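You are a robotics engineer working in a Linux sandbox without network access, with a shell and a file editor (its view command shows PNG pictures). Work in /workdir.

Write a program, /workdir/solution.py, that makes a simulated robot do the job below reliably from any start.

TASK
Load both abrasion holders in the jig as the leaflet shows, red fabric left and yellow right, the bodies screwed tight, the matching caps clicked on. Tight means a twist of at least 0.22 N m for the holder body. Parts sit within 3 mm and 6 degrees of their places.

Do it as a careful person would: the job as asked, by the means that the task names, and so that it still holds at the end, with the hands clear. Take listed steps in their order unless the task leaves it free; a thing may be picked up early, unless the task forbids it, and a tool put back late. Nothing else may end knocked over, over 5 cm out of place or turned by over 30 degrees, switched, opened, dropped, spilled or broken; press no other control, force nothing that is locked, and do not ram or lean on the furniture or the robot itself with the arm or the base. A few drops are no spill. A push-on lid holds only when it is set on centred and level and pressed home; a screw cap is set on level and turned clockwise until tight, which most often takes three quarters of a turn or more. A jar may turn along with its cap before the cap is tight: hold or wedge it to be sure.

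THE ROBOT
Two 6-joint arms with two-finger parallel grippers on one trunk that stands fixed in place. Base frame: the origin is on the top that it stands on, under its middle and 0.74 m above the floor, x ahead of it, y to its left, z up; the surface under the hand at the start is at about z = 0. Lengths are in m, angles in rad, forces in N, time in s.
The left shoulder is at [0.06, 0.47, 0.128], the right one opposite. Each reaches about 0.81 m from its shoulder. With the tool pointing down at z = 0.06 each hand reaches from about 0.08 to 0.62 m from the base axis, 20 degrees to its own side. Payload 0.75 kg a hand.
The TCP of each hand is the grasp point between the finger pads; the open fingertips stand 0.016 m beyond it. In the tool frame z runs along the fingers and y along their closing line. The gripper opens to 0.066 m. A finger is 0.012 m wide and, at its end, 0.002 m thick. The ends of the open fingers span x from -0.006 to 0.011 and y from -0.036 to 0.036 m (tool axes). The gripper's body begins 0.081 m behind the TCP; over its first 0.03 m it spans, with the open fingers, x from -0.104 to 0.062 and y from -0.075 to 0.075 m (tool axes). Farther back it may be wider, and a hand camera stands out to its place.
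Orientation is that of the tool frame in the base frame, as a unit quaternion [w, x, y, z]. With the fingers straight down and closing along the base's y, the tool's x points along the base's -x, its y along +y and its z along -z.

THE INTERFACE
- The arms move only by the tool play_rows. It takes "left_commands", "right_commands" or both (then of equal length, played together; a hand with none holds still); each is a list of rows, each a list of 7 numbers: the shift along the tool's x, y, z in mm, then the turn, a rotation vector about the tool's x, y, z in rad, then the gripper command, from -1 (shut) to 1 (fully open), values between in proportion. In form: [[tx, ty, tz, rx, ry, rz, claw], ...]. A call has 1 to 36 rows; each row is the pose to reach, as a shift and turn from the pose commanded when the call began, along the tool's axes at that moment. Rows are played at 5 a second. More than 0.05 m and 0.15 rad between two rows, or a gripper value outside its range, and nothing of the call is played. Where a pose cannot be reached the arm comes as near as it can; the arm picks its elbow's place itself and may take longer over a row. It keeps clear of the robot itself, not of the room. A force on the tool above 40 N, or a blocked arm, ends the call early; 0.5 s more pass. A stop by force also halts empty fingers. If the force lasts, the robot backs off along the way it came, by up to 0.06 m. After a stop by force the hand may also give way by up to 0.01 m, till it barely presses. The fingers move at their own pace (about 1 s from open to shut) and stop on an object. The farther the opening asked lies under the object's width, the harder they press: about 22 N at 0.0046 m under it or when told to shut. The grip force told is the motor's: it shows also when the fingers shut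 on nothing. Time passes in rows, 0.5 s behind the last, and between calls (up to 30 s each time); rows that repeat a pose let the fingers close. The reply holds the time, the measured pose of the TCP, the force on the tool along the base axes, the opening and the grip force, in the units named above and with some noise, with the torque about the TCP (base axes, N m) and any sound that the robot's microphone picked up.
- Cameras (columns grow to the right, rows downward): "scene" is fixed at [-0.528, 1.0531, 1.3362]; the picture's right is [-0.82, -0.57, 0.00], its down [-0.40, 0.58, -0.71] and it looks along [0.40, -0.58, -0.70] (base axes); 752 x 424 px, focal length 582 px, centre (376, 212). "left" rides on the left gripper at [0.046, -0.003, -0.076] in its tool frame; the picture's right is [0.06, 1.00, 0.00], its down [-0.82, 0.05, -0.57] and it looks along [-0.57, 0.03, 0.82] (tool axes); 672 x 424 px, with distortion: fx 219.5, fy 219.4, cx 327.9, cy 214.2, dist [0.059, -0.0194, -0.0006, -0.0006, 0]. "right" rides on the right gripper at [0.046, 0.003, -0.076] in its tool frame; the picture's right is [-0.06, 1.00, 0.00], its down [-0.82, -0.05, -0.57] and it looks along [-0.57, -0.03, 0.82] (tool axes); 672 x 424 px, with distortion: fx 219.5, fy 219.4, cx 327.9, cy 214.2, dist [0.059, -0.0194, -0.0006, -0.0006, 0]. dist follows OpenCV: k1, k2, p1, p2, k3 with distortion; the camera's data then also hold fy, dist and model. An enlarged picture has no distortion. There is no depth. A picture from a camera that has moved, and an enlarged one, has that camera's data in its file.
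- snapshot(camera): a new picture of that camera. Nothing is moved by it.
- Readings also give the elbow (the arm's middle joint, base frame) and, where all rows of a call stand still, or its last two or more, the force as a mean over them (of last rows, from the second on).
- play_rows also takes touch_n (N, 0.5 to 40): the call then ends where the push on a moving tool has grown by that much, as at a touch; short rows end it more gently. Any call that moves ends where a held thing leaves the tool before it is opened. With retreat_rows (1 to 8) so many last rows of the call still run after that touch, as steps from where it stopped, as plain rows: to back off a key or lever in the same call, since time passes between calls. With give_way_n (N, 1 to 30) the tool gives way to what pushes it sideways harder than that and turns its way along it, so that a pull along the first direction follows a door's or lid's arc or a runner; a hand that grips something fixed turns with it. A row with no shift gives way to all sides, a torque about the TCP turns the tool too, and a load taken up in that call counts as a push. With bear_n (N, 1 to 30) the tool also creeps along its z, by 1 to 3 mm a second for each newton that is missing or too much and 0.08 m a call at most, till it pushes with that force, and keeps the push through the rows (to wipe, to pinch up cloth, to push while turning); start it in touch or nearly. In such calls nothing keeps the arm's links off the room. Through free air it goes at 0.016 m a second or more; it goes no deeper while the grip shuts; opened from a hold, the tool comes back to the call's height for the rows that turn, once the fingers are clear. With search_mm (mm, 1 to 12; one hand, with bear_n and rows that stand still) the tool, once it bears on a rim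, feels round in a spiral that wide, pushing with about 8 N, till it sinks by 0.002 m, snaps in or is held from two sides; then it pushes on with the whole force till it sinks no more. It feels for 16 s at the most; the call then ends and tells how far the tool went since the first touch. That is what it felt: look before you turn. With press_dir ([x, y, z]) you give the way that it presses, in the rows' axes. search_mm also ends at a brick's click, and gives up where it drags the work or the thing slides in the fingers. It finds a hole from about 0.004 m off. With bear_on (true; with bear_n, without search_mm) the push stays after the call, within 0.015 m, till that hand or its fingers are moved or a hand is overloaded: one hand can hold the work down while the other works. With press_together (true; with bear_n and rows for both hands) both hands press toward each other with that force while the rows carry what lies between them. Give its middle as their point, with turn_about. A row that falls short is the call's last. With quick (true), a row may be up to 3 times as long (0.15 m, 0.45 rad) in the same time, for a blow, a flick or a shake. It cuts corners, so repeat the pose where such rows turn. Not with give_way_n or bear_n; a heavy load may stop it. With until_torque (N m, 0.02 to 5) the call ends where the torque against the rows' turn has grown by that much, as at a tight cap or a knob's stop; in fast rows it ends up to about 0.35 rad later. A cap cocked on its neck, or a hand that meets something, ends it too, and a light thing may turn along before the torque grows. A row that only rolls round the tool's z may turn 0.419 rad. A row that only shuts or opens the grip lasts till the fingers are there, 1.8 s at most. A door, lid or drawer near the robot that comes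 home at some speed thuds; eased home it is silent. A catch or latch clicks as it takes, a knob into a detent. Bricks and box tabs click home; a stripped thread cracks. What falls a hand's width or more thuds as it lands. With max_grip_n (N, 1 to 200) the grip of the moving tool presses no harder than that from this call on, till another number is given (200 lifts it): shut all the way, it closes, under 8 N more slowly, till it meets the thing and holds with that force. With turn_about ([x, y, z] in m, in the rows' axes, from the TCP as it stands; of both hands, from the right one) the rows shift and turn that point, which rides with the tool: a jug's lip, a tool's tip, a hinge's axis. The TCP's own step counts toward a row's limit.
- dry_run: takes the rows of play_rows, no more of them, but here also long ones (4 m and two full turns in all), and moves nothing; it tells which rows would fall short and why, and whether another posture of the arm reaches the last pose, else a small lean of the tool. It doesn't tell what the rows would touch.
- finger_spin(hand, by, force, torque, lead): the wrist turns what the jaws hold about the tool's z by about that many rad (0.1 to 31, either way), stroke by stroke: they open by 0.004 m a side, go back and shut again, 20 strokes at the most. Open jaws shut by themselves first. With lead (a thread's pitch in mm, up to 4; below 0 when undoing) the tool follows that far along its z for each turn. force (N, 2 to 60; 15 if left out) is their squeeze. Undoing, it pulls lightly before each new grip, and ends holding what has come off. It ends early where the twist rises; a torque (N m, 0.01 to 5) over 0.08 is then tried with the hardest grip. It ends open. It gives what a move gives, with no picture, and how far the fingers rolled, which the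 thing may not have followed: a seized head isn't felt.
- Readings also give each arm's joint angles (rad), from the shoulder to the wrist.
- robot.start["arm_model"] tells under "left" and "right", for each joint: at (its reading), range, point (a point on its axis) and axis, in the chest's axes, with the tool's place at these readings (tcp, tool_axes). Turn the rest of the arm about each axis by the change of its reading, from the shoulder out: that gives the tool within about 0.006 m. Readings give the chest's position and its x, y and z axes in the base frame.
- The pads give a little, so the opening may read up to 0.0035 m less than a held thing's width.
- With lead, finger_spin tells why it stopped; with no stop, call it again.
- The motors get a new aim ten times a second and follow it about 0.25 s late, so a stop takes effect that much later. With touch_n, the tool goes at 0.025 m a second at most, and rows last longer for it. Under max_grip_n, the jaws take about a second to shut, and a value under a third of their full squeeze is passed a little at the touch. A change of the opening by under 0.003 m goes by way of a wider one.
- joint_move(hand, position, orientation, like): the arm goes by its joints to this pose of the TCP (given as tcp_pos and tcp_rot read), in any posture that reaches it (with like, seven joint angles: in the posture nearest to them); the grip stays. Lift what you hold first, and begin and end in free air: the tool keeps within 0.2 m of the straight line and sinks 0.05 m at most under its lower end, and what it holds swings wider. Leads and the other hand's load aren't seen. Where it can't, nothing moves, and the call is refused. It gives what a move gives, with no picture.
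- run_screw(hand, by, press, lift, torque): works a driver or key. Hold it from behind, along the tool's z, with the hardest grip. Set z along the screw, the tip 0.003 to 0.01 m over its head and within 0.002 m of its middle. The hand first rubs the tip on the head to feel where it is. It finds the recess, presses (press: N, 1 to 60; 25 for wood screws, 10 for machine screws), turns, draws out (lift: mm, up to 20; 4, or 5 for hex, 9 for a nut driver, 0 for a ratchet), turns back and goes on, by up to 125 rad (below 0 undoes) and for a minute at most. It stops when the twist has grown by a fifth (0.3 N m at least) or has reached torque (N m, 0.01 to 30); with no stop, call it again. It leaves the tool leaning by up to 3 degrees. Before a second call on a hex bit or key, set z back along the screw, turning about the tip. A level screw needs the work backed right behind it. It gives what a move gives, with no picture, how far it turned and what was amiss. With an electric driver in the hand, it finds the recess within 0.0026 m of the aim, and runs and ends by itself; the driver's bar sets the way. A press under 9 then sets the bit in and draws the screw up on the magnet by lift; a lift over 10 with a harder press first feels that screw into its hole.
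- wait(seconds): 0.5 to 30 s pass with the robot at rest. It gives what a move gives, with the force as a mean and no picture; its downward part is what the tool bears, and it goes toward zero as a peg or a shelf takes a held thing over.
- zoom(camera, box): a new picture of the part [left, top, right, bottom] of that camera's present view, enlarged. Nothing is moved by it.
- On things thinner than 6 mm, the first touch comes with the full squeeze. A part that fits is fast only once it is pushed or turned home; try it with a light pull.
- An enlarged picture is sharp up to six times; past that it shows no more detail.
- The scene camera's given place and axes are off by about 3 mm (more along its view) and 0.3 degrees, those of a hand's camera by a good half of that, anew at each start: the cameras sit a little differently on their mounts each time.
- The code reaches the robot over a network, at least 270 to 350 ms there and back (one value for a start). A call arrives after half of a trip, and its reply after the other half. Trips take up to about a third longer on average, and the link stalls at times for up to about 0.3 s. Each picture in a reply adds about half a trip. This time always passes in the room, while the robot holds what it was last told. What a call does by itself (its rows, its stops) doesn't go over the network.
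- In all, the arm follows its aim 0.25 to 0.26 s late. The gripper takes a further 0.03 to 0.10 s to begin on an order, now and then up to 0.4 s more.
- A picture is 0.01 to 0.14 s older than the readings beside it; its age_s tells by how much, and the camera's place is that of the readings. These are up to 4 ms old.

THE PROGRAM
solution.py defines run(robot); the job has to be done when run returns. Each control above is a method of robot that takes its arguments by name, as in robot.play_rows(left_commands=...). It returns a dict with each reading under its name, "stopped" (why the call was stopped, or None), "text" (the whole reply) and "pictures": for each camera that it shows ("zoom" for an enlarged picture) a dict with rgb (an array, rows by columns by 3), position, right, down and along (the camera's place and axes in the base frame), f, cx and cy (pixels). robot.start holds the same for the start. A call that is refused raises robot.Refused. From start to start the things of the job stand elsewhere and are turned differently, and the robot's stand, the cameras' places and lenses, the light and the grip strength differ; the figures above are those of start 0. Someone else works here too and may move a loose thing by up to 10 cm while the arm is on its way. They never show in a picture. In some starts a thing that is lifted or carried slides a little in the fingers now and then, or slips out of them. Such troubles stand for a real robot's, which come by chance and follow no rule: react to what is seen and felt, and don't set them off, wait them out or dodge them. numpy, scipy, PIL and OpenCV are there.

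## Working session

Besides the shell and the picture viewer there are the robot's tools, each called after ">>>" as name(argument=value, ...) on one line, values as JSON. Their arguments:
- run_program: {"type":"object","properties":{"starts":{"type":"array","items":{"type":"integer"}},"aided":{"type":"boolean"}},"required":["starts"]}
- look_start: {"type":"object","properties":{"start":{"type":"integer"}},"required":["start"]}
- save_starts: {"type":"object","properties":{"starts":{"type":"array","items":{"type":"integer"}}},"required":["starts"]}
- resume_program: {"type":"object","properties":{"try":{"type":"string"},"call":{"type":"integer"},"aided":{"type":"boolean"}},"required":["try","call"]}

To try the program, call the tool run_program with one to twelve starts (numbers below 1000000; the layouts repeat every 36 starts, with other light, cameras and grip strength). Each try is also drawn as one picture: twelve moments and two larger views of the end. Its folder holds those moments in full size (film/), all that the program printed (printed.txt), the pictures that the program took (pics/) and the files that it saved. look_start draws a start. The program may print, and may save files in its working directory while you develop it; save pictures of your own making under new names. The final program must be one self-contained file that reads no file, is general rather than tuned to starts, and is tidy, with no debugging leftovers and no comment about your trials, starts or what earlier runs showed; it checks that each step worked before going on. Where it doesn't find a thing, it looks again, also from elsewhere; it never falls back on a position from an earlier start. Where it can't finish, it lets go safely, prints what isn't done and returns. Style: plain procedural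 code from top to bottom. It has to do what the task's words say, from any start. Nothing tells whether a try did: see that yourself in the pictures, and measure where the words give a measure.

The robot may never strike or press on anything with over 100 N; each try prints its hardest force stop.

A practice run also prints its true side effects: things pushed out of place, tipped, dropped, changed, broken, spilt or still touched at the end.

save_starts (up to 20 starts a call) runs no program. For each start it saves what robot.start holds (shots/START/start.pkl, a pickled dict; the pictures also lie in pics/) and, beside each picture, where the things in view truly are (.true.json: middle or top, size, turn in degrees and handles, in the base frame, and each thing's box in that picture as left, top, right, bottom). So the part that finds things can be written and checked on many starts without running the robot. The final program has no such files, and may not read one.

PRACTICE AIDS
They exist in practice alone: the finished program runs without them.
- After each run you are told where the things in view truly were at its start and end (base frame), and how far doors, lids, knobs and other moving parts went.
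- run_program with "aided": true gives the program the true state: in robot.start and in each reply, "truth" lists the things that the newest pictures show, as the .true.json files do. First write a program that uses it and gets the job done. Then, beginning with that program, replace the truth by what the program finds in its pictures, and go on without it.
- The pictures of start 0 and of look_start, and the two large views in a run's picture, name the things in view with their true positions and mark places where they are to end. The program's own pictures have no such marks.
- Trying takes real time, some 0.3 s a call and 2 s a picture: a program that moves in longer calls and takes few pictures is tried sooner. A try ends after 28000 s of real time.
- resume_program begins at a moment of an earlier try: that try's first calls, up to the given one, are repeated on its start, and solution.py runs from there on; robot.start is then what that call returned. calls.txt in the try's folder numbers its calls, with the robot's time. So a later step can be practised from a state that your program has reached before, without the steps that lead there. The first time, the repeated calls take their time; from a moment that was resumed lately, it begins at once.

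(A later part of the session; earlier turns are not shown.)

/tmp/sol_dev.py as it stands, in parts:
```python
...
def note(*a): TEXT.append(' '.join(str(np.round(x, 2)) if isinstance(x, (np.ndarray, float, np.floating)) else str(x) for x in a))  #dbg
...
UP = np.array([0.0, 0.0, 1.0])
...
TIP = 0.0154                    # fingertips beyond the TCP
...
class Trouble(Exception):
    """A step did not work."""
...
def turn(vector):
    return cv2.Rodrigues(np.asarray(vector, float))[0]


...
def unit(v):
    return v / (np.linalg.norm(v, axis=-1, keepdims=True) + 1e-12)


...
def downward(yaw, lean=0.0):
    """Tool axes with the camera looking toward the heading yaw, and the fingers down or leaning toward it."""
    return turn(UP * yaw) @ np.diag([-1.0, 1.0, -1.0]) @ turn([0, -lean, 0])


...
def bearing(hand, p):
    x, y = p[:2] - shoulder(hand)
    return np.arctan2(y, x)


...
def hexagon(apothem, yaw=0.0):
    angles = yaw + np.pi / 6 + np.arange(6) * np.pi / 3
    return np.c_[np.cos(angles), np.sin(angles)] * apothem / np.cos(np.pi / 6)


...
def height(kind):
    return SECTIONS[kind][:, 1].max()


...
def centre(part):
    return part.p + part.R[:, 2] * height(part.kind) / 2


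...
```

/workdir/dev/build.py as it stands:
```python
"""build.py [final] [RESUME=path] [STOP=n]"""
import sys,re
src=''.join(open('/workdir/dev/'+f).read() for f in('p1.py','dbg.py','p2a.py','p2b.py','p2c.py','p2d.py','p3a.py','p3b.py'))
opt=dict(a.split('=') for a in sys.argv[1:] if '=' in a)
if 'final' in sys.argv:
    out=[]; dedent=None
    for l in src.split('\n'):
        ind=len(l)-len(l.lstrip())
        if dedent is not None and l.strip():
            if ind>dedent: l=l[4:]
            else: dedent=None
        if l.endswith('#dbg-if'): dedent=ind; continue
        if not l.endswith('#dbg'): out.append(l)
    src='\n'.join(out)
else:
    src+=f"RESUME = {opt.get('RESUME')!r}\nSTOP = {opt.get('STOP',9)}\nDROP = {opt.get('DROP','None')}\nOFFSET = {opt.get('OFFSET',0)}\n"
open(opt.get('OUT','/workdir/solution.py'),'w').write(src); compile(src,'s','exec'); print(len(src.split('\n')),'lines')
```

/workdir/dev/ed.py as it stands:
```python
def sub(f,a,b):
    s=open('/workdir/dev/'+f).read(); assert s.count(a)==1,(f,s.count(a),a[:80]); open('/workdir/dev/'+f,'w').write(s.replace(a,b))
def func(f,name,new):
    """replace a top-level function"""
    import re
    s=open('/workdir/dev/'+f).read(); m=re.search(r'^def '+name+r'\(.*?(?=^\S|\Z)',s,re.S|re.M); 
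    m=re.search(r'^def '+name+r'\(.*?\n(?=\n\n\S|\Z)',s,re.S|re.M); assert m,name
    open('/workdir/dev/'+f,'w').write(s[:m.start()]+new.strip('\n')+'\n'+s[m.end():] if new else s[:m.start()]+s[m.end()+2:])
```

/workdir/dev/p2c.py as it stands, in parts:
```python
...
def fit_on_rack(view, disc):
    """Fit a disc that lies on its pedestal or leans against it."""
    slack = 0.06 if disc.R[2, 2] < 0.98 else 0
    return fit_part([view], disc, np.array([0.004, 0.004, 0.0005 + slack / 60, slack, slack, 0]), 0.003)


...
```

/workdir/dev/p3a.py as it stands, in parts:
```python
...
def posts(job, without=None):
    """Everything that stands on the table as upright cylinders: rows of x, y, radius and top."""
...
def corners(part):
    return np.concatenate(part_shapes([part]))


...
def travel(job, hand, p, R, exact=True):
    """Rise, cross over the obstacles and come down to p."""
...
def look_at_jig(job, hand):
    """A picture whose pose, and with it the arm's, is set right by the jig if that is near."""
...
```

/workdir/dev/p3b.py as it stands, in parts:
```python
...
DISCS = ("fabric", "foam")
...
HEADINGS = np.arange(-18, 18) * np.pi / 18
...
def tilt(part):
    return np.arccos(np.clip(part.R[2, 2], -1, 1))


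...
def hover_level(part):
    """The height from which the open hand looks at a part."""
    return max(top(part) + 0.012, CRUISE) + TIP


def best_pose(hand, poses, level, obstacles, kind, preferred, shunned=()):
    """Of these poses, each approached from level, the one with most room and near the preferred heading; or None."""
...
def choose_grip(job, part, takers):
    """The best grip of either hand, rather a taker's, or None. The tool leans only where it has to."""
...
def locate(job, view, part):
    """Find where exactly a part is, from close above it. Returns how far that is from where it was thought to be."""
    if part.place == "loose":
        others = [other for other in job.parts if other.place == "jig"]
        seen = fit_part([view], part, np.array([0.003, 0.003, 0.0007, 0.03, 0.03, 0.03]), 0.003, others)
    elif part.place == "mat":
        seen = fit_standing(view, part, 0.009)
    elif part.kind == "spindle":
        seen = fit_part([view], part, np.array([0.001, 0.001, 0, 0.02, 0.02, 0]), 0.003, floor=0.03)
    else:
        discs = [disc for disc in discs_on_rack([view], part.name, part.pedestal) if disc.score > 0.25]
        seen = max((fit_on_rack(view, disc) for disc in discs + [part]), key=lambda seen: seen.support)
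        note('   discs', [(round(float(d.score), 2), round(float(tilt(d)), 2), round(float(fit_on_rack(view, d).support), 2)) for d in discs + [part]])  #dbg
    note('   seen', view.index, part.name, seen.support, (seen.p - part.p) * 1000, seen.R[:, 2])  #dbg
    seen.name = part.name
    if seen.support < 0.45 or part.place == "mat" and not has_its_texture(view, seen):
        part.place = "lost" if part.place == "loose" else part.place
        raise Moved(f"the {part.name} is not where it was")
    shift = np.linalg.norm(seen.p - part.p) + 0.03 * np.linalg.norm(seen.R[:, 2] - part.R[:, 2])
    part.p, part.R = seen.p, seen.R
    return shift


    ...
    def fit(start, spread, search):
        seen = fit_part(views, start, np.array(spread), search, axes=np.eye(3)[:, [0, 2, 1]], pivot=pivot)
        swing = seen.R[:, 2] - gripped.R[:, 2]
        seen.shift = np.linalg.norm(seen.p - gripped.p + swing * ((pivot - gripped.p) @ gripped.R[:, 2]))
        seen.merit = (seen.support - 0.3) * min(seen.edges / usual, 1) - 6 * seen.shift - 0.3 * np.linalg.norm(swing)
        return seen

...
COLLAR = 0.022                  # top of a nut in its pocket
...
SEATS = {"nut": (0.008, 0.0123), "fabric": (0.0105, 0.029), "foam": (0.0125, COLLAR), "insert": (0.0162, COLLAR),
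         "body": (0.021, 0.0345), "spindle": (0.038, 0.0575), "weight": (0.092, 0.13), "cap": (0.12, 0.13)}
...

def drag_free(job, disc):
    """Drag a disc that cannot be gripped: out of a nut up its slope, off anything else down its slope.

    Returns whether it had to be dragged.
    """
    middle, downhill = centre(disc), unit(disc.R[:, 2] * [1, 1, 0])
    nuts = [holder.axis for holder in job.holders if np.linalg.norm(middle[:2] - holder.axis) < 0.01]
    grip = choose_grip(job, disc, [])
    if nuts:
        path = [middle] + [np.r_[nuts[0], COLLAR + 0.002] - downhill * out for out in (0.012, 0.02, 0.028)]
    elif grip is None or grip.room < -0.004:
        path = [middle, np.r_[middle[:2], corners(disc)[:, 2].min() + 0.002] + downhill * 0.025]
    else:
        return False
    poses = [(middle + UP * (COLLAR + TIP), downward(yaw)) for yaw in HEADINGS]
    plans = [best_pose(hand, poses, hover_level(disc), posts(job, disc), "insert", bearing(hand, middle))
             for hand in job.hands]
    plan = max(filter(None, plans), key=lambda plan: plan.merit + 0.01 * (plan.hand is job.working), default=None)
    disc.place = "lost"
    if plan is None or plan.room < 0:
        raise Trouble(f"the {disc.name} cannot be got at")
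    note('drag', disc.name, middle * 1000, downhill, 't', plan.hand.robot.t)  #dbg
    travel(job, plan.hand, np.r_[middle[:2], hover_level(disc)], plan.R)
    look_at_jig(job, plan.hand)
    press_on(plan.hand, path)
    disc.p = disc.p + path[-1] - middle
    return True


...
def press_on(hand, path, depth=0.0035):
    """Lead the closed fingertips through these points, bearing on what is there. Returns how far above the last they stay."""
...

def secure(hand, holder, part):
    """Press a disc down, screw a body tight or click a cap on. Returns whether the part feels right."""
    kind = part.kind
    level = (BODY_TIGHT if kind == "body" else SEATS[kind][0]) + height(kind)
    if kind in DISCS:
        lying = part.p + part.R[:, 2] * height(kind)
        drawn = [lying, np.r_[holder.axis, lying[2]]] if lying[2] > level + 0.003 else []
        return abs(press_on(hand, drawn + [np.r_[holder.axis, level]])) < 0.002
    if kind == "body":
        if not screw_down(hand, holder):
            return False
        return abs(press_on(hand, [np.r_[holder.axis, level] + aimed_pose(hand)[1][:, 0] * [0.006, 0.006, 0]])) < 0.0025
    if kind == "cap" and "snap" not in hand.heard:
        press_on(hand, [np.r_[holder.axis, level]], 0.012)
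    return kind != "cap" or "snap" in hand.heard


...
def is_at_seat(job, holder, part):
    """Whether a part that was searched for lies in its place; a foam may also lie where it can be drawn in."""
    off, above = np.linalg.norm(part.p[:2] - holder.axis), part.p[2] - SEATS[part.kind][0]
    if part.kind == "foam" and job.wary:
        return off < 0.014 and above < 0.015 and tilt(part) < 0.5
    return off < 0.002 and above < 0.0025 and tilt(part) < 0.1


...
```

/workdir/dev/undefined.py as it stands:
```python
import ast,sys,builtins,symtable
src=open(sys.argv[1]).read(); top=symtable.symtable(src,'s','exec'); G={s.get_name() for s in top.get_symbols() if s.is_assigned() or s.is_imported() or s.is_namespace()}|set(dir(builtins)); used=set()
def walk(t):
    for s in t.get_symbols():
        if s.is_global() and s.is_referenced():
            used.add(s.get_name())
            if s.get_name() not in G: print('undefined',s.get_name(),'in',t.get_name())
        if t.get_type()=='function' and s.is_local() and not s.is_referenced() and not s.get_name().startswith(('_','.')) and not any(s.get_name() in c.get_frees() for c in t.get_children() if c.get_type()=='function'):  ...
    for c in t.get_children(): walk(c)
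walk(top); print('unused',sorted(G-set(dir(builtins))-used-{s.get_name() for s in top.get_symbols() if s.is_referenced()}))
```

```bash
cd /workdir/runs; grep -h -A1 "   discs" 024_*/notes.txt | grep -v "^--" | paste - - | sed 's/   discs //; s/   seen [0-9]* //' | cut -c1-150
```

```text
[(0.99, 0.0, 1.0), (0.57, 1.1, 0.42), (0.95, 0.0, 1.0)]	red fabric 1.0 [ 1.43 -0.64  0.65] [-0. -0.  1.]
[(0.99, 0.0, 1.0), (0.57, 0.54, 0.41), (0.68, 0.0, 1.0)]	yellow fabric 1.0 [ 0.86 -0.25  0.62] [-0. -0.  1.]
[(0.99, 0.0, 1.0), (0.74, 0.89, 0.61), (0.92, 0.0, 1.0)]	red fabric 1.0 [ 2.55 -1.22  0.85] [ 0. -0.  1.]
[(0.99, 0.0, 1.0), (0.52, 1.03, 0.32), (0.51, 0.0, 1.0)]	yellow fabric 1.0 [0.14 2.32 1.04] [-0.  0.  1.]
[(0.99, 0.0, 1.0), (0.51, 1.1, 0.28), (0.77, 0.0, 1.0)]	red fabric 1.0 [ 0.78  4.78 -0.61] [0. 0. 1.]
[(0.99, 0.0, 1.0), (0.53, 1.1, 0.35), (0.52, 0.0, 1.0)]	yellow fabric 1.0 [ 0.45 -1.32  1.13] [-0.  0.  1.]
[(0.69, 0.0, 0.42), (0.79, 0.54, 0.87), (0.73, 0.61, 0.86)]	red fabric 0.87 [ 0.54  0.78 -0.23] [0.01 0.53 0.85]
[(0.99, 0.0, 1.0), (0.52, 0.96, 0.33), (0.67, 0.0, 1.0)]	yellow fabric 1.0 [0.12 0.41 0.66] [-0.  0.  1.]
[(0.99, 0.0, 1.0), (0.61, 1.1, 0.44), (0.81, 0.0, 1.0)]	red fabric 1.0 [ 2.53 -0.86  0.93] [-0. -0.  1.]
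[(0.99, 0.0, 1.0), (0.91, 0.82, 1.0), (0.59, 0.0, 1.0)]	yellow fabric 1.0 [-0.76  2.12  0.21] [-0.  0.  1.]
[(0.99, 0.0, 1.0), (0.48, 1.1, 0.24), (0.83, 0.0, 1.0)]	red fabric 1.0 [ 1.62 -0.59 -0.52] [0. 0. 1.]
[(0.99, 0.0, 1.0), (0.67, 1.1, 0.42), (0.61, 0.0, 1.0)]	yellow fabric 1.0 [-0.22  0.29  0.77] [-0.  0.  1.]
[(0.99, 0.0, 0.97), (0.57, 0.61, 0.42), (0.88, 0.0, 0.97)]	red fabric 0.97 [ 2.06 -1.34  0.36] [ 0. -0.  1.]
[(0.99, 0.0, 1.0), (0.74, 1.1, 0.46), (0.61, 0.0, 1.0)]	yellow fabric 1.0 [-1.18  1.14  1.27] [-0.  0.  1.]
[(0.99, 0.0, 0.97), (0.81, 1.1, 0.98), (0.94, 0.0, 0.97)]	red fabric 0.98 [ 0.83 -0.9  -0.22] [-0.39 -0.78  0.49]
[(0.99, 0.0, 1.0), (0.68, 1.1, 0.57), (0.92, 0.0, 1.0)]	red fabric 1.0 [0.95 0.16 0.  ] [-0. -0.  1.]
[(0.64, 0.0, 0.46), (0.77, 0.68, 0.84), (0.56, 0.68, 0.83)]	yellow fabric 0.84 [1.27 1.81 0.3 ] [ 0.11 -0.63  0.77]
[(0.61, 0.0, 0.34), (0.7, 0.75, 0.8), (0.8, 0.75, 0.8)]	red fabric 0.8 [ 2.07 -1.21  0.22] [-0.12  0.64  0.76]
[(0.99, 0.0, 1.0), (0.51, 1.1, 0.37), (0.61, 0.0, 1.0)]	yellow fabric 1.0 [0.13 0.67 0.73] [-0.  0.  1.]
[(0.65, 0.0, 0.53), (0.9, 0.68, 0.84), (0.68, 0.68, 0.49)]	red fabric 0.84 [ 4.46 -0.13  0.37] [0.12 0.59 0.8 ]
[(0.62, 0.0, 0.47), (0.9, 0.68, 0.85), (0.68, 0.65, 0.85)]	red fabric 0.85 [-0.29  0.46 -0.78] [0.12 0.59 0.8 ]
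[(0.99, 0.0, 1.0), (0.5, 1.1, 0.28), (0.63, 0.0, 1.0)]	yellow fabric 1.0 [-0.17  0.19 -0.09] [ 0. -0.  1.]
```

```bash
cd /workdir/dev; cat ed.py; cat > /tmp/e.py <<'EOF'
from ed import *
sub('p3b.py','''        seen = max((fit_on_rack(view, disc) for disc in discs + [part]), key=lambda seen: seen.support)
        note('   discs', [(round(float(d.score), 2), round(float(tilt(d)), 2), round(float(fit_on_rack(view, d).support), 2)) for d in discs + [part]])  #dbg
''','''        fits = [(fit_on_rack(view, disc), disc.score) for disc in discs or [part]]
        seen = max(fits, key=lambda fit: fit[0].support + fit[1])[0]
        note('   discs', [(round(float(s), 2), round(float(tilt(d)), 2), round(float(d.support), 2)) for d, s in fits])  #dbg
''')
func('p3b.py','drag_free','''def drag_free(job, disc):
    """Drag a disc that cannot be gripped down its slope, off whatever it leans on. Returns whether it had to be."""
    grip = choose_grip(job, disc, [])
    if grip is not None and grip.room > -0.004:
        return False
    middle, downhill = centre(disc), unit(disc.R[:, 2] * [1, 1, 0])
    poses = [(middle + UP * (COLLAR + TIP), downward(yaw)) for yaw in HEADINGS]
    plans = [best_pose(hand, poses, hover_level(disc), posts(job, disc), "insert", bearing(hand, middle))
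             for hand in job.hands]
    plan = max(filter(None, plans), key=lambda plan: plan.merit + 0.01 * (plan.hand is job.working), default=None)
    disc.place = "lost"
    if plan is None or plan.room < 0:
        raise Trouble(f"the {disc.name} cannot be got at")
    note('drag', disc.name, middle * 1000, downhill, 't', plan.hand.robot.t)  #dbg
    travel(job, plan.hand, np.r_[middle[:2], hover_level(disc)], plan.R)
    look_at_jig(job, plan.hand)
    press_on(plan.hand, [middle, np.r_[middle[:2], corners(disc)[:, 2].min() + 0.002] + downhill * 0.025])
    disc.p = disc.p + downhill * 0.025
    return True
''')
sub('p3b.py','''def secure(hand, holder, part):''','''def press_disc(hand, holder, disc):
    """Press a disc down in the nut. Returns whether it feels as low as it should.

    One that lies on the collar is drawn in first. One that has caught is stroked toward the side that feels high.
    """
    middle = np.r_[holder.axis, SEATS[disc.kind][0] + height(disc.kind)]
    lying = disc.p + disc.R[:, 2] * height(disc.kind)
    drawn = [lying, np.r_[holder.axis, lying[2]]] if np.linalg.norm((lying - middle)[:2]) > 0.006 else []
    above = press_on(hand, drawn + [middle])
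    ways = np.c_[hexagon(0.007)[::2], np.zeros(3)]
    for aside in (0, 1.0, -1.0):
        if above < 0.002:
            break
        heights = np.array([press_on(hand, [middle + way]) for way in ways])
        if heights.max() > 0.002:
            uphill = turn(UP * aside) @ unit(heights @ ways)
            note('   stroke disc', heights * 1000, uphill, [(t['centre'], t['tilt']) for t in getattr(hand.robot, 'truth', []) if disc.name in t['name']], holder.axis * 1000)  #dbg
            rim = np.r_[holder.axis, COLLAR + 0.002]
            press_on(hand, [middle + UP * above, rim + uphill * 0.012, rim + uphill * 0.02])
        above = press_on(hand, [middle])
    return abs(above) < 0.002


def secure(hand, holder, part):''')
sub('p3b.py','''        lying = part.p + part.R[:, 2] * height(kind)
        drawn = [lying, np.r_[holder.axis, lying[2]]] if lying[2] > level + 0.003 else []
        return abs(press_on(hand, drawn + [np.r_[holder.axis, level]])) < 0.002
''','''        return press_disc(hand, holder, part)
''')
sub('p3b.py','''    """Whether a part that was searched for lies in its place; a foam may also lie where it can be drawn in."""
    off, above = np.linalg.norm(part.p[:2] - holder.axis), part.p[2] - SEATS[part.kind][0]
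    if part.kind == "foam" and job.wary:
        return off < 0.014 and above < 0.015 and tilt(part) < 0.5
''','''    """Whether a part that was searched for lies in its place; a disc, whether it can be pressed into it."""
    off, above = np.linalg.norm(part.p[:2] - holder.axis), part.p[2] - SEATS[part.kind][0]
    if part.kind in DISCS:
        return off < (0.014 if part.kind == "foam" and job.wary else 0.008) and above < 0.015
''')
EOF
python /tmp/e.py; grep -n "def hexagon" -A4 p2*.py; grep -n "OFFSET" p3b.py | cut -c1-200
```

```text
def sub(f,a,b):
    s=open('/workdir/dev/'+f).read(); assert s.count(a)==1,(f,s.count(a),a[:80]); open('/workdir/dev/'+f,'w').write(s.replace(a,b))
def func(f,name,new):
    """replace a top-level function"""
    import re
    s=open('/workdir/dev/'+f).read(); m=re.search(r'^def '+name+r'\(.*?(?=^\S|\Z)',s,re.S|re.M); 
    m=re.search(r'^def '+name+r'\(.*?\n(?=\n\n\S|\Z)',s,re.S|re.M); assert m,name
    open('/workdir/dev/'+f,'w').write(s[:m.start()]+new.strip('\n')+'\n'+s[m.end():] if new else s[:m.start()]+s[m.end()+2:])
p2a.py:62:def hexagon(apothem, yaw=0.0):
p2a.py-63-    angles = yaw + np.pi / 6 + np.arange(6) * np.pi / 3
p2a.py-64-    return np.c_[np.cos(angles), np.sin(angles)] * apothem / np.cos(np.pi / 6)
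p2a.py-65-
p2a.py-66-
472:        if OFFSET and not hasattr(hand.load, 'tested'): hand.load.tested = w = np.random.default_rng(int(abs(axis.sum()) * 1e8)).uniform(0, 6.28); axis = axis + OFFSET / 1000 * np.array([np.cos(ya
758:                if OFFSET: globals()['SLANT'] = 0.45 if holder.side > 0 else 0.0  #dbgTraceback (most recent call last):
  File "/tmp/e.py", line 1, in <module>
    from ed import *
ModuleNotFoundError: No module named 'ed'
```

```bash
cd /workdir/dev; PYTHONPATH=. python /tmp/e.py && python build.py STOP=1 OFFSET=2.6 && python undefined.py ../solution.py | grep -v "unused local"
```

```text
2336 lines
undefined part in top
unused ['T0', 'copy', 'os', 'run']
```

>>> run_program(starts=[38,40,42,45,47,48,51,52], aided=true)

```text
start 38: the program ran to its end; ended at 325 s after 155 calls; force stops 0; side effects: none; picture: runs/025_start38/film.png
truly, at the start (base frame, m): ring nut middle [0.351, 0.218, 0.007], turned 81.0 degrees; red fabric disc middle [0.361, -0.188, 0.02], turned 87.0 degrees; foam disc middle [0.362, 0.075, 0.021], turned 90.0 degrees; steel insert middle [0.147, 0.013, 0.009], turned -174.0 degrees; spindle middle [0.362, -0.064, 0.051], turned 90.0 degrees; loading weight middle [0.301, 0.33, 0.012], turned -18.0 degrees; ring nut middle [0.244, -0.564, 0.007], turned -153.0 degrees; yellow fabric disc middle [0.363, 0.015, 0.02], turned 89.0 degrees; foam disc middle [0.362, -0.255, 0.021], turned 90.0 degrees; steel insert middle [0.272, -0.43, 0.009], turned 101.0 degrees; spindle middle [0.362, -0.116, 0.051], turned 90.0 degrees; loading weight middle [0.492, -0.366, 0.012], turned -118.0 degrees; holder body middle [0.206, 0.187, 0.021], turned 140.0 degrees; red marker cap middle [0.226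, -0.232, 0.008], turned -154.0 degrees; holder body middle [0.366, -0.535, 0.021], turned -164.0 degrees; yellow marker cap middle [0.106, 0.128, 0.008], turned 86.0 degrees
truly, at the end (base frame, m): ring nut middle [0.262, -0.04, 0.015], turned 90.0 degrees; red fabric disc middle [0.263, -0.041, 0.012], turned -18.0 degrees; foam disc middle [0.362, 0.075, 0.021], turned 90.0 degrees; steel insert middle [0.147, 0.013, 0.009], turned -174.0 degrees; spindle middle [0.362, -0.064, 0.051], turned 90.0 degrees; loading weight middle [0.301, 0.33, 0.012], turned -18.0 degrees; ring nut middle [0.262, -0.14, 0.015], turned -90.0 degrees; yellow fabric disc middle [0.262, -0.14, 0.012], turned -117.0 degrees; foam disc middle [0.362, -0.255, 0.021], turned 90.0 degrees; steel insert middle [0.272, -0.43, 0.009], turned 101.0 degrees; spindle middle [0.362, -0.116, 0.051], turned 90.0 degrees; loading weight middle [0.492, -0.366, 0.012], turned -118.0 degrees; red marker cap middle [0.226, -0.232, 0.008], turned -154.0 degrees; holder body middle [0.366, -0.535, 0.021], turned -164.0 degrees
Not done in the red holder: foam, insert, body, spindle, weight, red cap
Not done in the yellow holder: foam, insert, body, spindle, weight, yellow cap
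t 324.5 cpu 28 MB 435 [2, 2] ['offset 0.45 43', 'offset 0.0 7']

start 40: the program ran to its end; ended at 407 s after 193 calls; force stops 0; side effects: none; picture: runs/025_start40/film.png
truly, at the start (base frame, m): ring nut middle [0.112, 0.093, 0.007], turned -80.0 degrees; red fabric disc middle [0.364, -0.141, 0.02], turned 89.0 degrees; foam disc middle [0.366, 0.121, 0.021], turned 90.0 degrees; steel insert middle [0.248, 0.16, 0.009], turned -87.0 degrees; spindle middle [0.362, -0.014, 0.051], turned 90.0 degrees; loading weight middle [0.251, 0.279, 0.012], turned -78.0 degrees; ring nut middle [0.284, -0.217, 0.007], turned -110.0 degrees; yellow fabric disc middle [0.362, 0.055, 0.02], turned 90.0 degrees; foam disc middle [0.362, -0.205, 0.021], turned 90.0 degrees; steel insert middle [0.196, -0.426, 0.009], turned 167.0 degrees; spindle middle [0.362, -0.066, 0.051], turned 90.0 degrees; loading weight middle [0.428, -0.311, 0.012], turned -8.0 degrees; holder body middle [0.158, 0.274, 0.021], turned 64.0 degrees; red marker cap middle [0.137, -0.143, 0.008], turned -99.0 degrees; holder body middle [0.372, -0.506, 0.021], turned -1.0 degrees; yellow marker cap middle [0.126, -0.017, 0.008], turned 174.0 degrees
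truly, at the end (base frame, m): ring nut middle [0.262, 0.01, 0.015], turned -90.0 degrees; red fabric disc middle [0.263, 0.01, 0.012], turned -49.0 degrees; foam disc middle [0.366, 0.121, 0.021], turned 90.0 degrees; steel insert middle [0.248, 0.16, 0.009], turned -87.0 degrees; spindle middle [0.362, -0.014, 0.051], turned 90.0 degrees; loading weight middle [0.251, 0.279, 0.012], turned -78.0 degrees; ring nut middle [0.262, -0.09, 0.015], turned -90.0 degrees; yellow fabric disc middle [0.262, -0.09, 0.012], turned 41.0 degrees; foam disc middle [0.362, -0.205, 0.021], turned 90.0 degrees; steel insert middle [0.196, -0.426, 0.009], turned 167.0 degrees; spindle middle [0.362, -0.066, 0.051], turned 90.0 degrees; loading weight middle [0.428, -0.311, 0.012], turned -8.0 degrees; holder body middle [0.158, 0.274, 0.021], turned 64.0 degrees; red marker cap middle [0.137, -0.143, 0.008], turned -99.0 degrees; holder body middle [0.372, -0.506, 0.021], turned -1.0 degrees; yellow marker cap middle [0.126, -0.017, 0.008], turned 174.0 degrees
Not done in the red holder: foam, insert, body, spindle, weight, red cap
Not done in the yellow holder: foam, insert, body, spindle, weight, yellow cap
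t 407.1 cpu 35 MB 414 [2, 2] ['offset 0.45 72', 'offset 0.0 124']

start 42: the program ran to its end; ended at 375 s after 180 calls; force stops 0; side effects: none; picture: runs/025_start42/film.png
truly, at the start (base frame, m): ring nut middle [0.262, 0.443, 0.007], turned -147.0 degrees; red fabric disc middle [0.362, -0.017, 0.016], turned 89.0 degrees; foam disc middle [0.362, 0.225, 0.021], turned 90.0 degrees; steel insert middle [0.097, 0.279, 0.009], turned 32.0 degrees; spindle middle [0.362, 0.086, 0.051], turned 90.0 degrees; loading weight middle [0.206, 0.314, 0.012], turned 176.0 degrees; ring nut middle [0.118, 0.036, 0.007], turned -147.0 degrees; yellow fabric disc middle [0.362, 0.155, 0.02], turned 90.0 degrees; foam disc middle [0.359, -0.081, 0.015], turned 84.0 degrees; steel insert middle [0.252, -0.165, 0.009], turned 56.0 degrees; spindle middle [0.362, 0.034, 0.051], turned 90.0 degrees; loading weight middle [0.395, -0.192, 0.012], turned 114.0 degrees; holder body middle [0.297, 0.302, 0.021], turned -18.0 degrees; red marker cap middle [0.224, -0.081, 0.008], turned 89.0 degrees; holder body middle [0.271, -0.347, 0.021], turned 166.0 degrees; yellow marker cap middle [0.125, 0.224, 0.008], turned -169.0 degrees
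truly, at the end (base frame, m): ring nut middle [0.262, 0.11, 0.015], turned 150.0 degrees; red fabric disc middle [0.262, 0.11, 0.012], turned 108.0 degrees; foam disc middle [0.362, 0.225, 0.021], turned 90.0 degrees; steel insert middle [0.097, 0.279, 0.009], turned 32.0 degrees; spindle middle [0.362, 0.086, 0.051], turned 90.0 degrees; loading weight middle [0.206, 0.314, 0.012], turned 176.0 degrees; ring nut middle [0.262, 0.01, 0.015], turned -90.0 degrees; yellow fabric disc middle [0.262, 0.01, 0.012], turned -162.0 degrees; foam disc middle [0.359, -0.081, 0.015], turned 84.0 degrees; steel insert middle [0.252, -0.165, 0.009], turned 56.0 degrees; spindle middle [0.362, 0.034, 0.051], turned 90.0 degrees; loading weight middle [0.395, -0.192, 0.012], turned 114.0 degrees; holder body middle [0.297, 0.302, 0.021], turned -18.0 degrees; red marker cap middle [0.224, -0.081, 0.008], turned 89.0 degrees; holder body middle [0.271, -0.347, 0.021], turned 166.0 degrees; yellow marker cap middle [0.125, 0.224, 0.008], turned -169.0 degrees
Not done in the red holder: foam, insert, body, spindle, weight, red cap
Not done in the yellow holder: foam, insert, body, spindle, weight, yellow cap
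t 375.0 cpu 35 MB 435 [2, 2] ['offset 0.45 26', 'offset 0.0 190']

start 45: the program ran to its end; ended at 333 s after 162 calls; force stops 0; side effects: none; picture: runs/025_start45/film.png
truly, at the start (base frame, m): ring nut middle [0.285, 0.204, 0.007], turned 140.0 degrees; red fabric disc middle [0.362, -0.035, 0.02], turned 90.0 degrees; foam disc middle [0.358, 0.215, 0.021], turned 91.0 degrees; steel insert middle [0.414, 0.388, 0.009], turned 36.0 degrees; spindle middle [0.362, 0.086, 0.051], turned 90.0 degrees; loading weight middle [0.376, 0.464, 0.012], turned -160.0 degrees; ring nut middle [0.275, -0.339, 0.007], turned 89.0 degrees; yellow fabric disc middle [0.361, 0.159, 0.02], turned 91.0 degrees; foam disc middle [0.362, -0.105, 0.021], turned 90.0 degrees; steel insert middle [0.365, -0.202, 0.009], turned 138.0 degrees; spindle middle [0.362, 0.034, 0.051], turned 90.0 degrees; loading weight middle [0.112, 0.055, 0.012], turned -81.0 degrees; holder body middle [0.294, 0.292, 0.021], turned 102.0 degrees; red marker cap middle [0.336, -0.306, 0.008], turned -51.0 degrees; holder body middle [0.243, -0.238, 0.021], turned -121.0 degrees; yellow marker cap middle [0.42, 0.253, 0.008], turned -143.0 degrees
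truly, at the end (base frame, m): ring nut middle [0.262, 0.11, 0.015], turned -150.0 degrees; red fabric disc middle [0.262, 0.11, 0.012], turned 42.0 degrees; foam disc middle [0.358, 0.215, 0.021], turned 91.0 degrees; steel insert middle [0.414, 0.388, 0.009], turned 36.0 degrees; spindle middle [0.362, 0.086, 0.051], turned 90.0 degrees; loading weight middle [0.376, 0.464, 0.012], turned -160.0 degrees; ring nut middle [0.262, 0.011, 0.015], turned 150.0 degrees; yellow fabric disc middle [0.261, 0.01, 0.012], turned -161.0 degrees; foam disc middle [0.362, -0.105, 0.021], turned 90.0 degrees; steel insert middle [0.365, -0.202, 0.009], turned 138.0 degrees; spindle middle [0.362, 0.034, 0.051], turned 90.0 degrees; loading weight middle [0.112, 0.055, 0.012], turned -81.0 degrees; holder body middle [0.294, 0.292, 0.021], turned 102.0 degrees; holder body middle [0.243, -0.238, 0.021], turned -121.0 degrees; yellow marker cap middle [0.42, 0.253, 0.008], turned -143.0 degrees; leaflet middle [0.576, 0.108, 0.133], turned -84.0 degrees
Not done in the red holder: foam, insert, body, spindle, weight, red cap
Not done in the yellow holder: foam, insert, body, spindle, weight, yellow cap
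t 332.5 cpu 34 MB 436 [2, 2] ['offset 0.45 212', 'offset 0.0 140']

start 47: the program ran to its end; ended at 554 s after 220 calls; force stops 0; side effects: none; picture: runs/025_start47/film.png
truly, at the start (base frame, m): ring nut middle [0.175, -0.123, 0.007], turned -82.0 degrees; red fabric disc middle [0.36, -0.138, 0.02], turned 89.0 degrees; foam disc middle [0.362, 0.126, 0.021], turned 89.0 degrees; steel insert middle [0.255, 0.181, 0.009], turned -92.0 degrees; spindle middle [0.362, -0.014, 0.051], turned 90.0 degrees; loading weight middle [0.128, 0.035, 0.012], turned -46.0 degrees; ring nut middle [0.192, -0.471, 0.007], turned 144.0 degrees; yellow fabric disc middle [0.363, 0.041, 0.018], turned 85.0 degrees; foam disc middle [0.36, -0.194, 0.021], turned 94.0 degrees; steel insert middle [0.177, -0.31, 0.009], turned -155.0 degrees; spindle middle [0.362, -0.066, 0.051], turned 90.0 degrees; loading weight middle [0.413, -0.462, 0.012], turned -136.0 degrees; holder body middle [0.184, 0.142, 0.021], turned -100.0 degrees; red marker cap middle [0.486, -0.298, 0.008], turned -25.0 degrees; holder body middle [0.138, -0.227, 0.021], turned -100.0 degrees; yellow marker cap middle [0.491, 0.221, 0.008], turned -27.0 degrees
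truly, at the end (base frame, m): ring nut middle [0.262, 0.01, 0.015], turned -150.0 degrees; red fabric disc middle [0.262, 0.009, 0.012], turned 131.0 degrees; foam disc middle [0.362, 0.126, 0.021], turned 89.0 degrees; steel insert middle [0.255, 0.181, 0.009], turned -92.0 degrees; spindle middle [0.362, -0.014, 0.051], turned 90.0 degrees; loading weight middle [0.128, 0.035, 0.012], turned -46.0 degrees; ring nut middle [0.262, -0.09, 0.015], turned -90.0 degrees; yellow fabric disc middle [0.263, -0.09, 0.012], turned 60.0 degrees; foam disc middle [0.36, -0.194, 0.021], turned 94.0 degrees; steel insert middle [0.177, -0.31, 0.009], turned -155.0 degrees; spindle middle [0.362, -0.066, 0.051], turned 90.0 degrees; loading weight middle [0.413, -0.462, 0.012], turned -136.0 degrees; holder body middle [0.184, 0.142, 0.021], turned -100.0 degrees; red marker cap middle [0.486, -0.298, 0.008], turned -25.0 degrees; holder body middle [0.138, -0.227, 0.021], turned -100.0 degrees; yellow marker cap middle [0.491, 0.221, 0.008], turned -27.0 degrees
Not done in the red holder: foam, insert, body, spindle, weight, red cap
Not done in the yellow holder: foam, insert, body, spindle, weight, yellow cap
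t 553.5 cpu 119 MB 538 [2, 2] ['offset 0.45 248', 'offset 0.0 217']

start 48: the program ran to its end; ended at 390 s after 189 calls; force stops 0; side effects: none; picture: runs/025_start48/film.png
truly, at the start (base frame, m): ring nut middle [0.168, 0.129, 0.007], turned -173.0 degrees; red fabric disc middle [0.361, -0.122, 0.018], turned 84.0 degrees; foam disc middle [0.367, 0.131, 0.021], turned 89.0 degrees; steel insert middle [0.258, 0.117, 0.009], turned -75.0 degrees; spindle middle [0.362, -0.014, 0.051], turned 90.0 degrees; loading weight middle [0.199, 0.349, 0.012], turned -126.0 degrees; ring nut middle [0.096, -0.297, 0.007], turned 8.0 degrees; yellow fabric disc middle [0.362, 0.055, 0.02], turned 90.0 degrees; foam disc middle [0.36, -0.206, 0.021], turned 86.0 degrees; steel insert middle [0.229, -0.298, 0.009], turned -61.0 degrees; spindle middle [0.362, -0.066, 0.051], turned 90.0 degrees; loading weight middle [0.134, -0.083, 0.012], turned -106.0 degrees; holder body middle [0.445, 0.146, 0.021], turned -162.0 degrees; red marker cap middle [0.42, -0.192, 0.008], turned -2.0 degrees; holder body middle [0.137, -0.164, 0.021], turned 71.0 degrees; yellow marker cap middle [0.315, 0.019, 0.008], turned 85.0 degrees
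truly, at the end (base frame, m): ring nut middle [0.262, 0.01, 0.015], turned 150.0 degrees; red fabric disc middle [0.263, 0.009, 0.012], turned -60.0 degrees; foam disc middle [0.367, 0.131, 0.021], turned 89.0 degrees; steel insert middle [0.258, 0.117, 0.009], turned -75.0 degrees; spindle middle [0.362, -0.014, 0.051], turned 90.0 degrees; loading weight middle [0.199, 0.349, 0.012], turned -126.0 degrees; ring nut middle [0.262, -0.09, 0.015], turned -30.0 degrees; yellow fabric disc middle [0.262, -0.089, 0.012], turned 53.0 degrees; foam disc middle [0.36, -0.206, 0.021], turned 86.0 degrees; steel insert middle [0.229, -0.298, 0.009], turned -61.0 degrees; spindle middle [0.362, -0.066, 0.051], turned 90.0 degrees; loading weight middle [0.134, -0.083, 0.012], turned -106.0 degrees; holder body middle [0.445, 0.146, 0.021], turned -162.0 degrees; red marker cap middle [0.42, -0.192, 0.008], turned -2.0 degrees; holder body middle [0.137, -0.164, 0.021], turned 71.0 degrees; yellow marker cap middle [0.315, 0.019, 0.008], turned 85.0 degrees
Not done in the red holder: foam, insert, body, spindle, weight, red cap
Not done in the yellow holder: foam, insert, body, spindle, weight, yellow cap
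t 389.9 cpu 39 MB 442 [2, 2] ['offset 0.45 300', 'offset 0.0 315']

start 51: the program ran to its end; ended at 658 s after 304 calls; force stops 0; side effects: none; picture: runs/025_start51/film.png
truly, at the start (base frame, m): ring nut middle [0.292, 0.342, 0.007], turned -31.0 degrees; red fabric disc middle [0.364, -0.136, 0.02], turned 89.0 degrees; foam disc middle [0.363, 0.109, 0.017], turned 84.0 degrees; steel insert middle [0.193, -0.092, 0.009], turned 83.0 degrees; spindle middle [0.362, -0.014, 0.051], turned 90.0 degrees; loading weight middle [0.235, 0.221, 0.012], turned -74.0 degrees; ring nut middle [0.091, -0.08, 0.007], turned -159.0 degrees; yellow fabric disc middle [0.362, 0.055, 0.02], turned 90.0 degrees; foam disc middle [0.362, -0.198, 0.021], turned 88.0 degrees; steel insert middle [0.2, -0.218, 0.009], turned 176.0 degrees; spindle middle [0.362, -0.066, 0.051], turned 90.0 degrees; loading weight middle [0.26, -0.472, 0.012], turned -170.0 degrees; holder body middle [0.457, 0.284, 0.021], turned 79.0 degrees; red marker cap middle [0.225, -0.286, 0.008], turned 158.0 degrees; holder body middle [0.324, -0.394, 0.021], turned 10.0 degrees; yellow marker cap middle [0.093, 0.191, 0.008], turned -138.0 degrees
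truly, at the end (base frame, m): ring nut middle [0.262, 0.01, 0.015], turned -90.0 degrees; red fabric disc middle [0.262, 0.01, 0.012], turned -43.0 degrees; foam disc middle [0.363, 0.109, 0.017], turned 84.0 degrees; steel insert middle [0.193, -0.092, 0.009], turned 83.0 degrees; spindle middle [0.362, -0.014, 0.051], turned 90.0 degrees; loading weight middle [0.235, 0.221, 0.012], turned -74.0 degrees; ring nut middle [0.263, -0.09, 0.015], turned -30.0 degrees; yellow fabric disc middle [0.262, -0.091, 0.012], turned 64.0 degrees; foam disc middle [0.362, -0.198, 0.021], turned 88.0 degrees; steel insert middle [0.2, -0.218, 0.009], turned 176.0 degrees; spindle middle [0.362, -0.066, 0.051], turned 90.0 degrees; loading weight middle [0.26, -0.472, 0.012], turned -170.0 degrees; holder body middle [0.457, 0.284, 0.021], turned 79.0 degrees; red marker cap middle [0.225, -0.286, 0.008], turned 158.0 degrees; holder body middle [0.324, -0.394, 0.021], turned 10.0 degrees; yellow marker cap middle [0.093, 0.191, 0.008], turned -138.0 degrees
Not done in the red holder: foam, insert, body, spindle, weight, red cap
Not done in the yellow holder: foam, insert, body, spindle, weight, yellow cap
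t 657.8 cpu 58 MB 415 [2, 2] ['offset 0.45 171', 'offset 0.0 258', 'the yellow fabric does not sit as it should']

start 52: the program ran to its end; ended at 345 s after 168 calls; force stops 0; side effects: none; picture: runs/025_start52/film.png
truly, at the start (base frame, m): ring nut middle [0.34, 0.385, 0.007], turned 64.0 degrees; red fabric disc middle [0.362, -0.039, 0.02], turned 94.0 degrees; foam disc middle [0.36, 0.219, 0.021], turned 91.0 degrees; steel insert middle [0.294, 0.225, 0.009], turned -165.0 degrees; spindle middle [0.362, 0.086, 0.051], turned 90.0 degrees; loading weight middle [0.14, 0.197, 0.012], turned -95.0 degrees; ring nut middle [0.148, 0.035, 0.007], turned -108.0 degrees; yellow fabric disc middle [0.361, 0.156, 0.02], turned 88.0 degrees; foam disc middle [0.362, -0.105, 0.021], turned 90.0 degrees; steel insert middle [0.108, -0.209, 0.009], turned 94.0 degrees; spindle middle [0.362, 0.034, 0.051], turned 90.0 degrees; loading weight middle [0.32, -0.194, 0.012], turned -104.0 degrees; holder body middle [0.233, 0.374, 0.021], turned -176.0 degrees; red marker cap middle [0.285, -0.083, 0.008], turned 159.0 degrees; holder body middle [0.305, -0.32, 0.021], turned 8.0 degrees; yellow marker cap middle [0.078, 0.335, 0.008], turned 144.0 degrees
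truly, at the end (base frame, m): ring nut middle [0.262, 0.11, 0.015], turned 30.0 degrees; red fabric disc middle [0.262, 0.111, 0.012], turned 42.0 degrees; foam disc middle [0.36, 0.219, 0.021], turned 91.0 degrees; steel insert middle [0.294, 0.225, 0.009], turned -165.0 degrees; spindle middle [0.362, 0.086, 0.051], turned 90.0 degrees; loading weight middle [0.14, 0.197, 0.012], turned -95.0 degrees; ring nut middle [0.262, 0.01, 0.015], turned -150.0 degrees; yellow fabric disc middle [0.262, 0.011, 0.012], turned -164.0 degrees; foam disc middle [0.362, -0.105, 0.021], turned 90.0 degrees; steel insert middle [0.108, -0.209, 0.009], turned 94.0 degrees; spindle middle [0.362, 0.034, 0.051], turned 90.0 degrees; loading weight middle [0.32, -0.194, 0.012], turned -104.0 degrees; holder body middle [0.233, 0.374, 0.021], turned -176.0 degrees; red marker cap middle [0.285, -0.083, 0.008], turned 159.0 degrees; holder body middle [0.305, -0.32, 0.021], turned 8.0 degrees; yellow marker cap middle [0.078, 0.335, 0.008], turned 144.0 degrees
Not done in the red holder: foam, insert, body, spindle, weight, red cap
Not done in the yellow holder: foam, insert, body, spindle, weight, yellow cap
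t 345.2 cpu 33 MB 414 [2, 2] ['offset 0.45 53', 'offset 0.0 159']
```

```bash
cd /workdir/dev; for s in 38 40 42 45 47 48 51 52; do echo "-- $s"; grep -h "felt\|stroke disc\|trouble\|drag\|^found" ../runs/025_start$s/notes.txt | cut -c1-200 | sed 's/   felt //' | tr '\n' ';'; echo; done
```

```text
-- 38
-0.59 ;-0.39 ;
-- 40
6.35 ;-0.41 ;-0.42 ;-0.34 ;-0.43 ;0.0 ;
-- 42
7.36 ;0.02 ;-0.01 ;-0.19 ;0.12 ;0.02 ;
-- 45
-0.93 ;-0.73 ;
-- 47
found nut mat [155.55 -35.75   6.95] [0. 0. 1.] [([0.262, 0.01, 0.015], 0), ([0.138, -0.053, 0.007], 0)];-0.54 ;-0.91 ;
-- 48
-0.94 ;-0.72 ;
-- 51
-0.77 ;5.63 ;7.7 ;1.81 ;6.1 ;   stroke disc [7.7  1.81 6.1 ] [ 0.97 -0.26  0.  ] [([0.265, -0.092, 0.018], 23)] [274.49 -84.85];-4.52 ;4.09 ;6.11 ;1.71 ;6.91 ;   stroke disc [6.11 1.71 6.91] [0.95 0.33 0.  ] [([0.265, -0.092, 0.018], 22)] [274.49 -84.85];-5.96 ;5.05 ;5.67 ;0.74 ;6.7 ;   stroke disc [5.67 0.74 6.7 ] [-0.11 -0.99  0.  ] [([0.264, -0.092, 0.018], 25)] [274.49 -84.85];-1.8 ;4.28 ;!! trouble the yellow fabric does not sit as it should;found yellow fabric loose [274.03 -88.41  22.8 ] [-0.14 -0.21  0.97] [([0.262, 0.01, 0.012], 0), ([0.265, -0.092, 0.018], 25)];4.22 ;5.86 ;0.88 ;6.4 ;   stroke disc [5.86 0.88 6.4 ] [ 0.82 -0.57  0.  ] [([0.265, -0.092, 0.018], 25)] [274.49 -84.85];-0.54 ;-0.64 ;
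-- 52
4.54 ;-0.77 ;-0.6 ;-0.46 ;-0.65 ;-0.73 ;
```

```bash
cd /workdir/dev; sed -i '/if OFFSET/d' p3b.py; python build.py "DROP=[1,2,'spindle','cap']" && python undefined.py ../solution.py | grep -v "unused local"
```

```text
2334 lines
undefined part in top
unused ['OFFSET', 'T0', 'copy', 'os', 'run']
```

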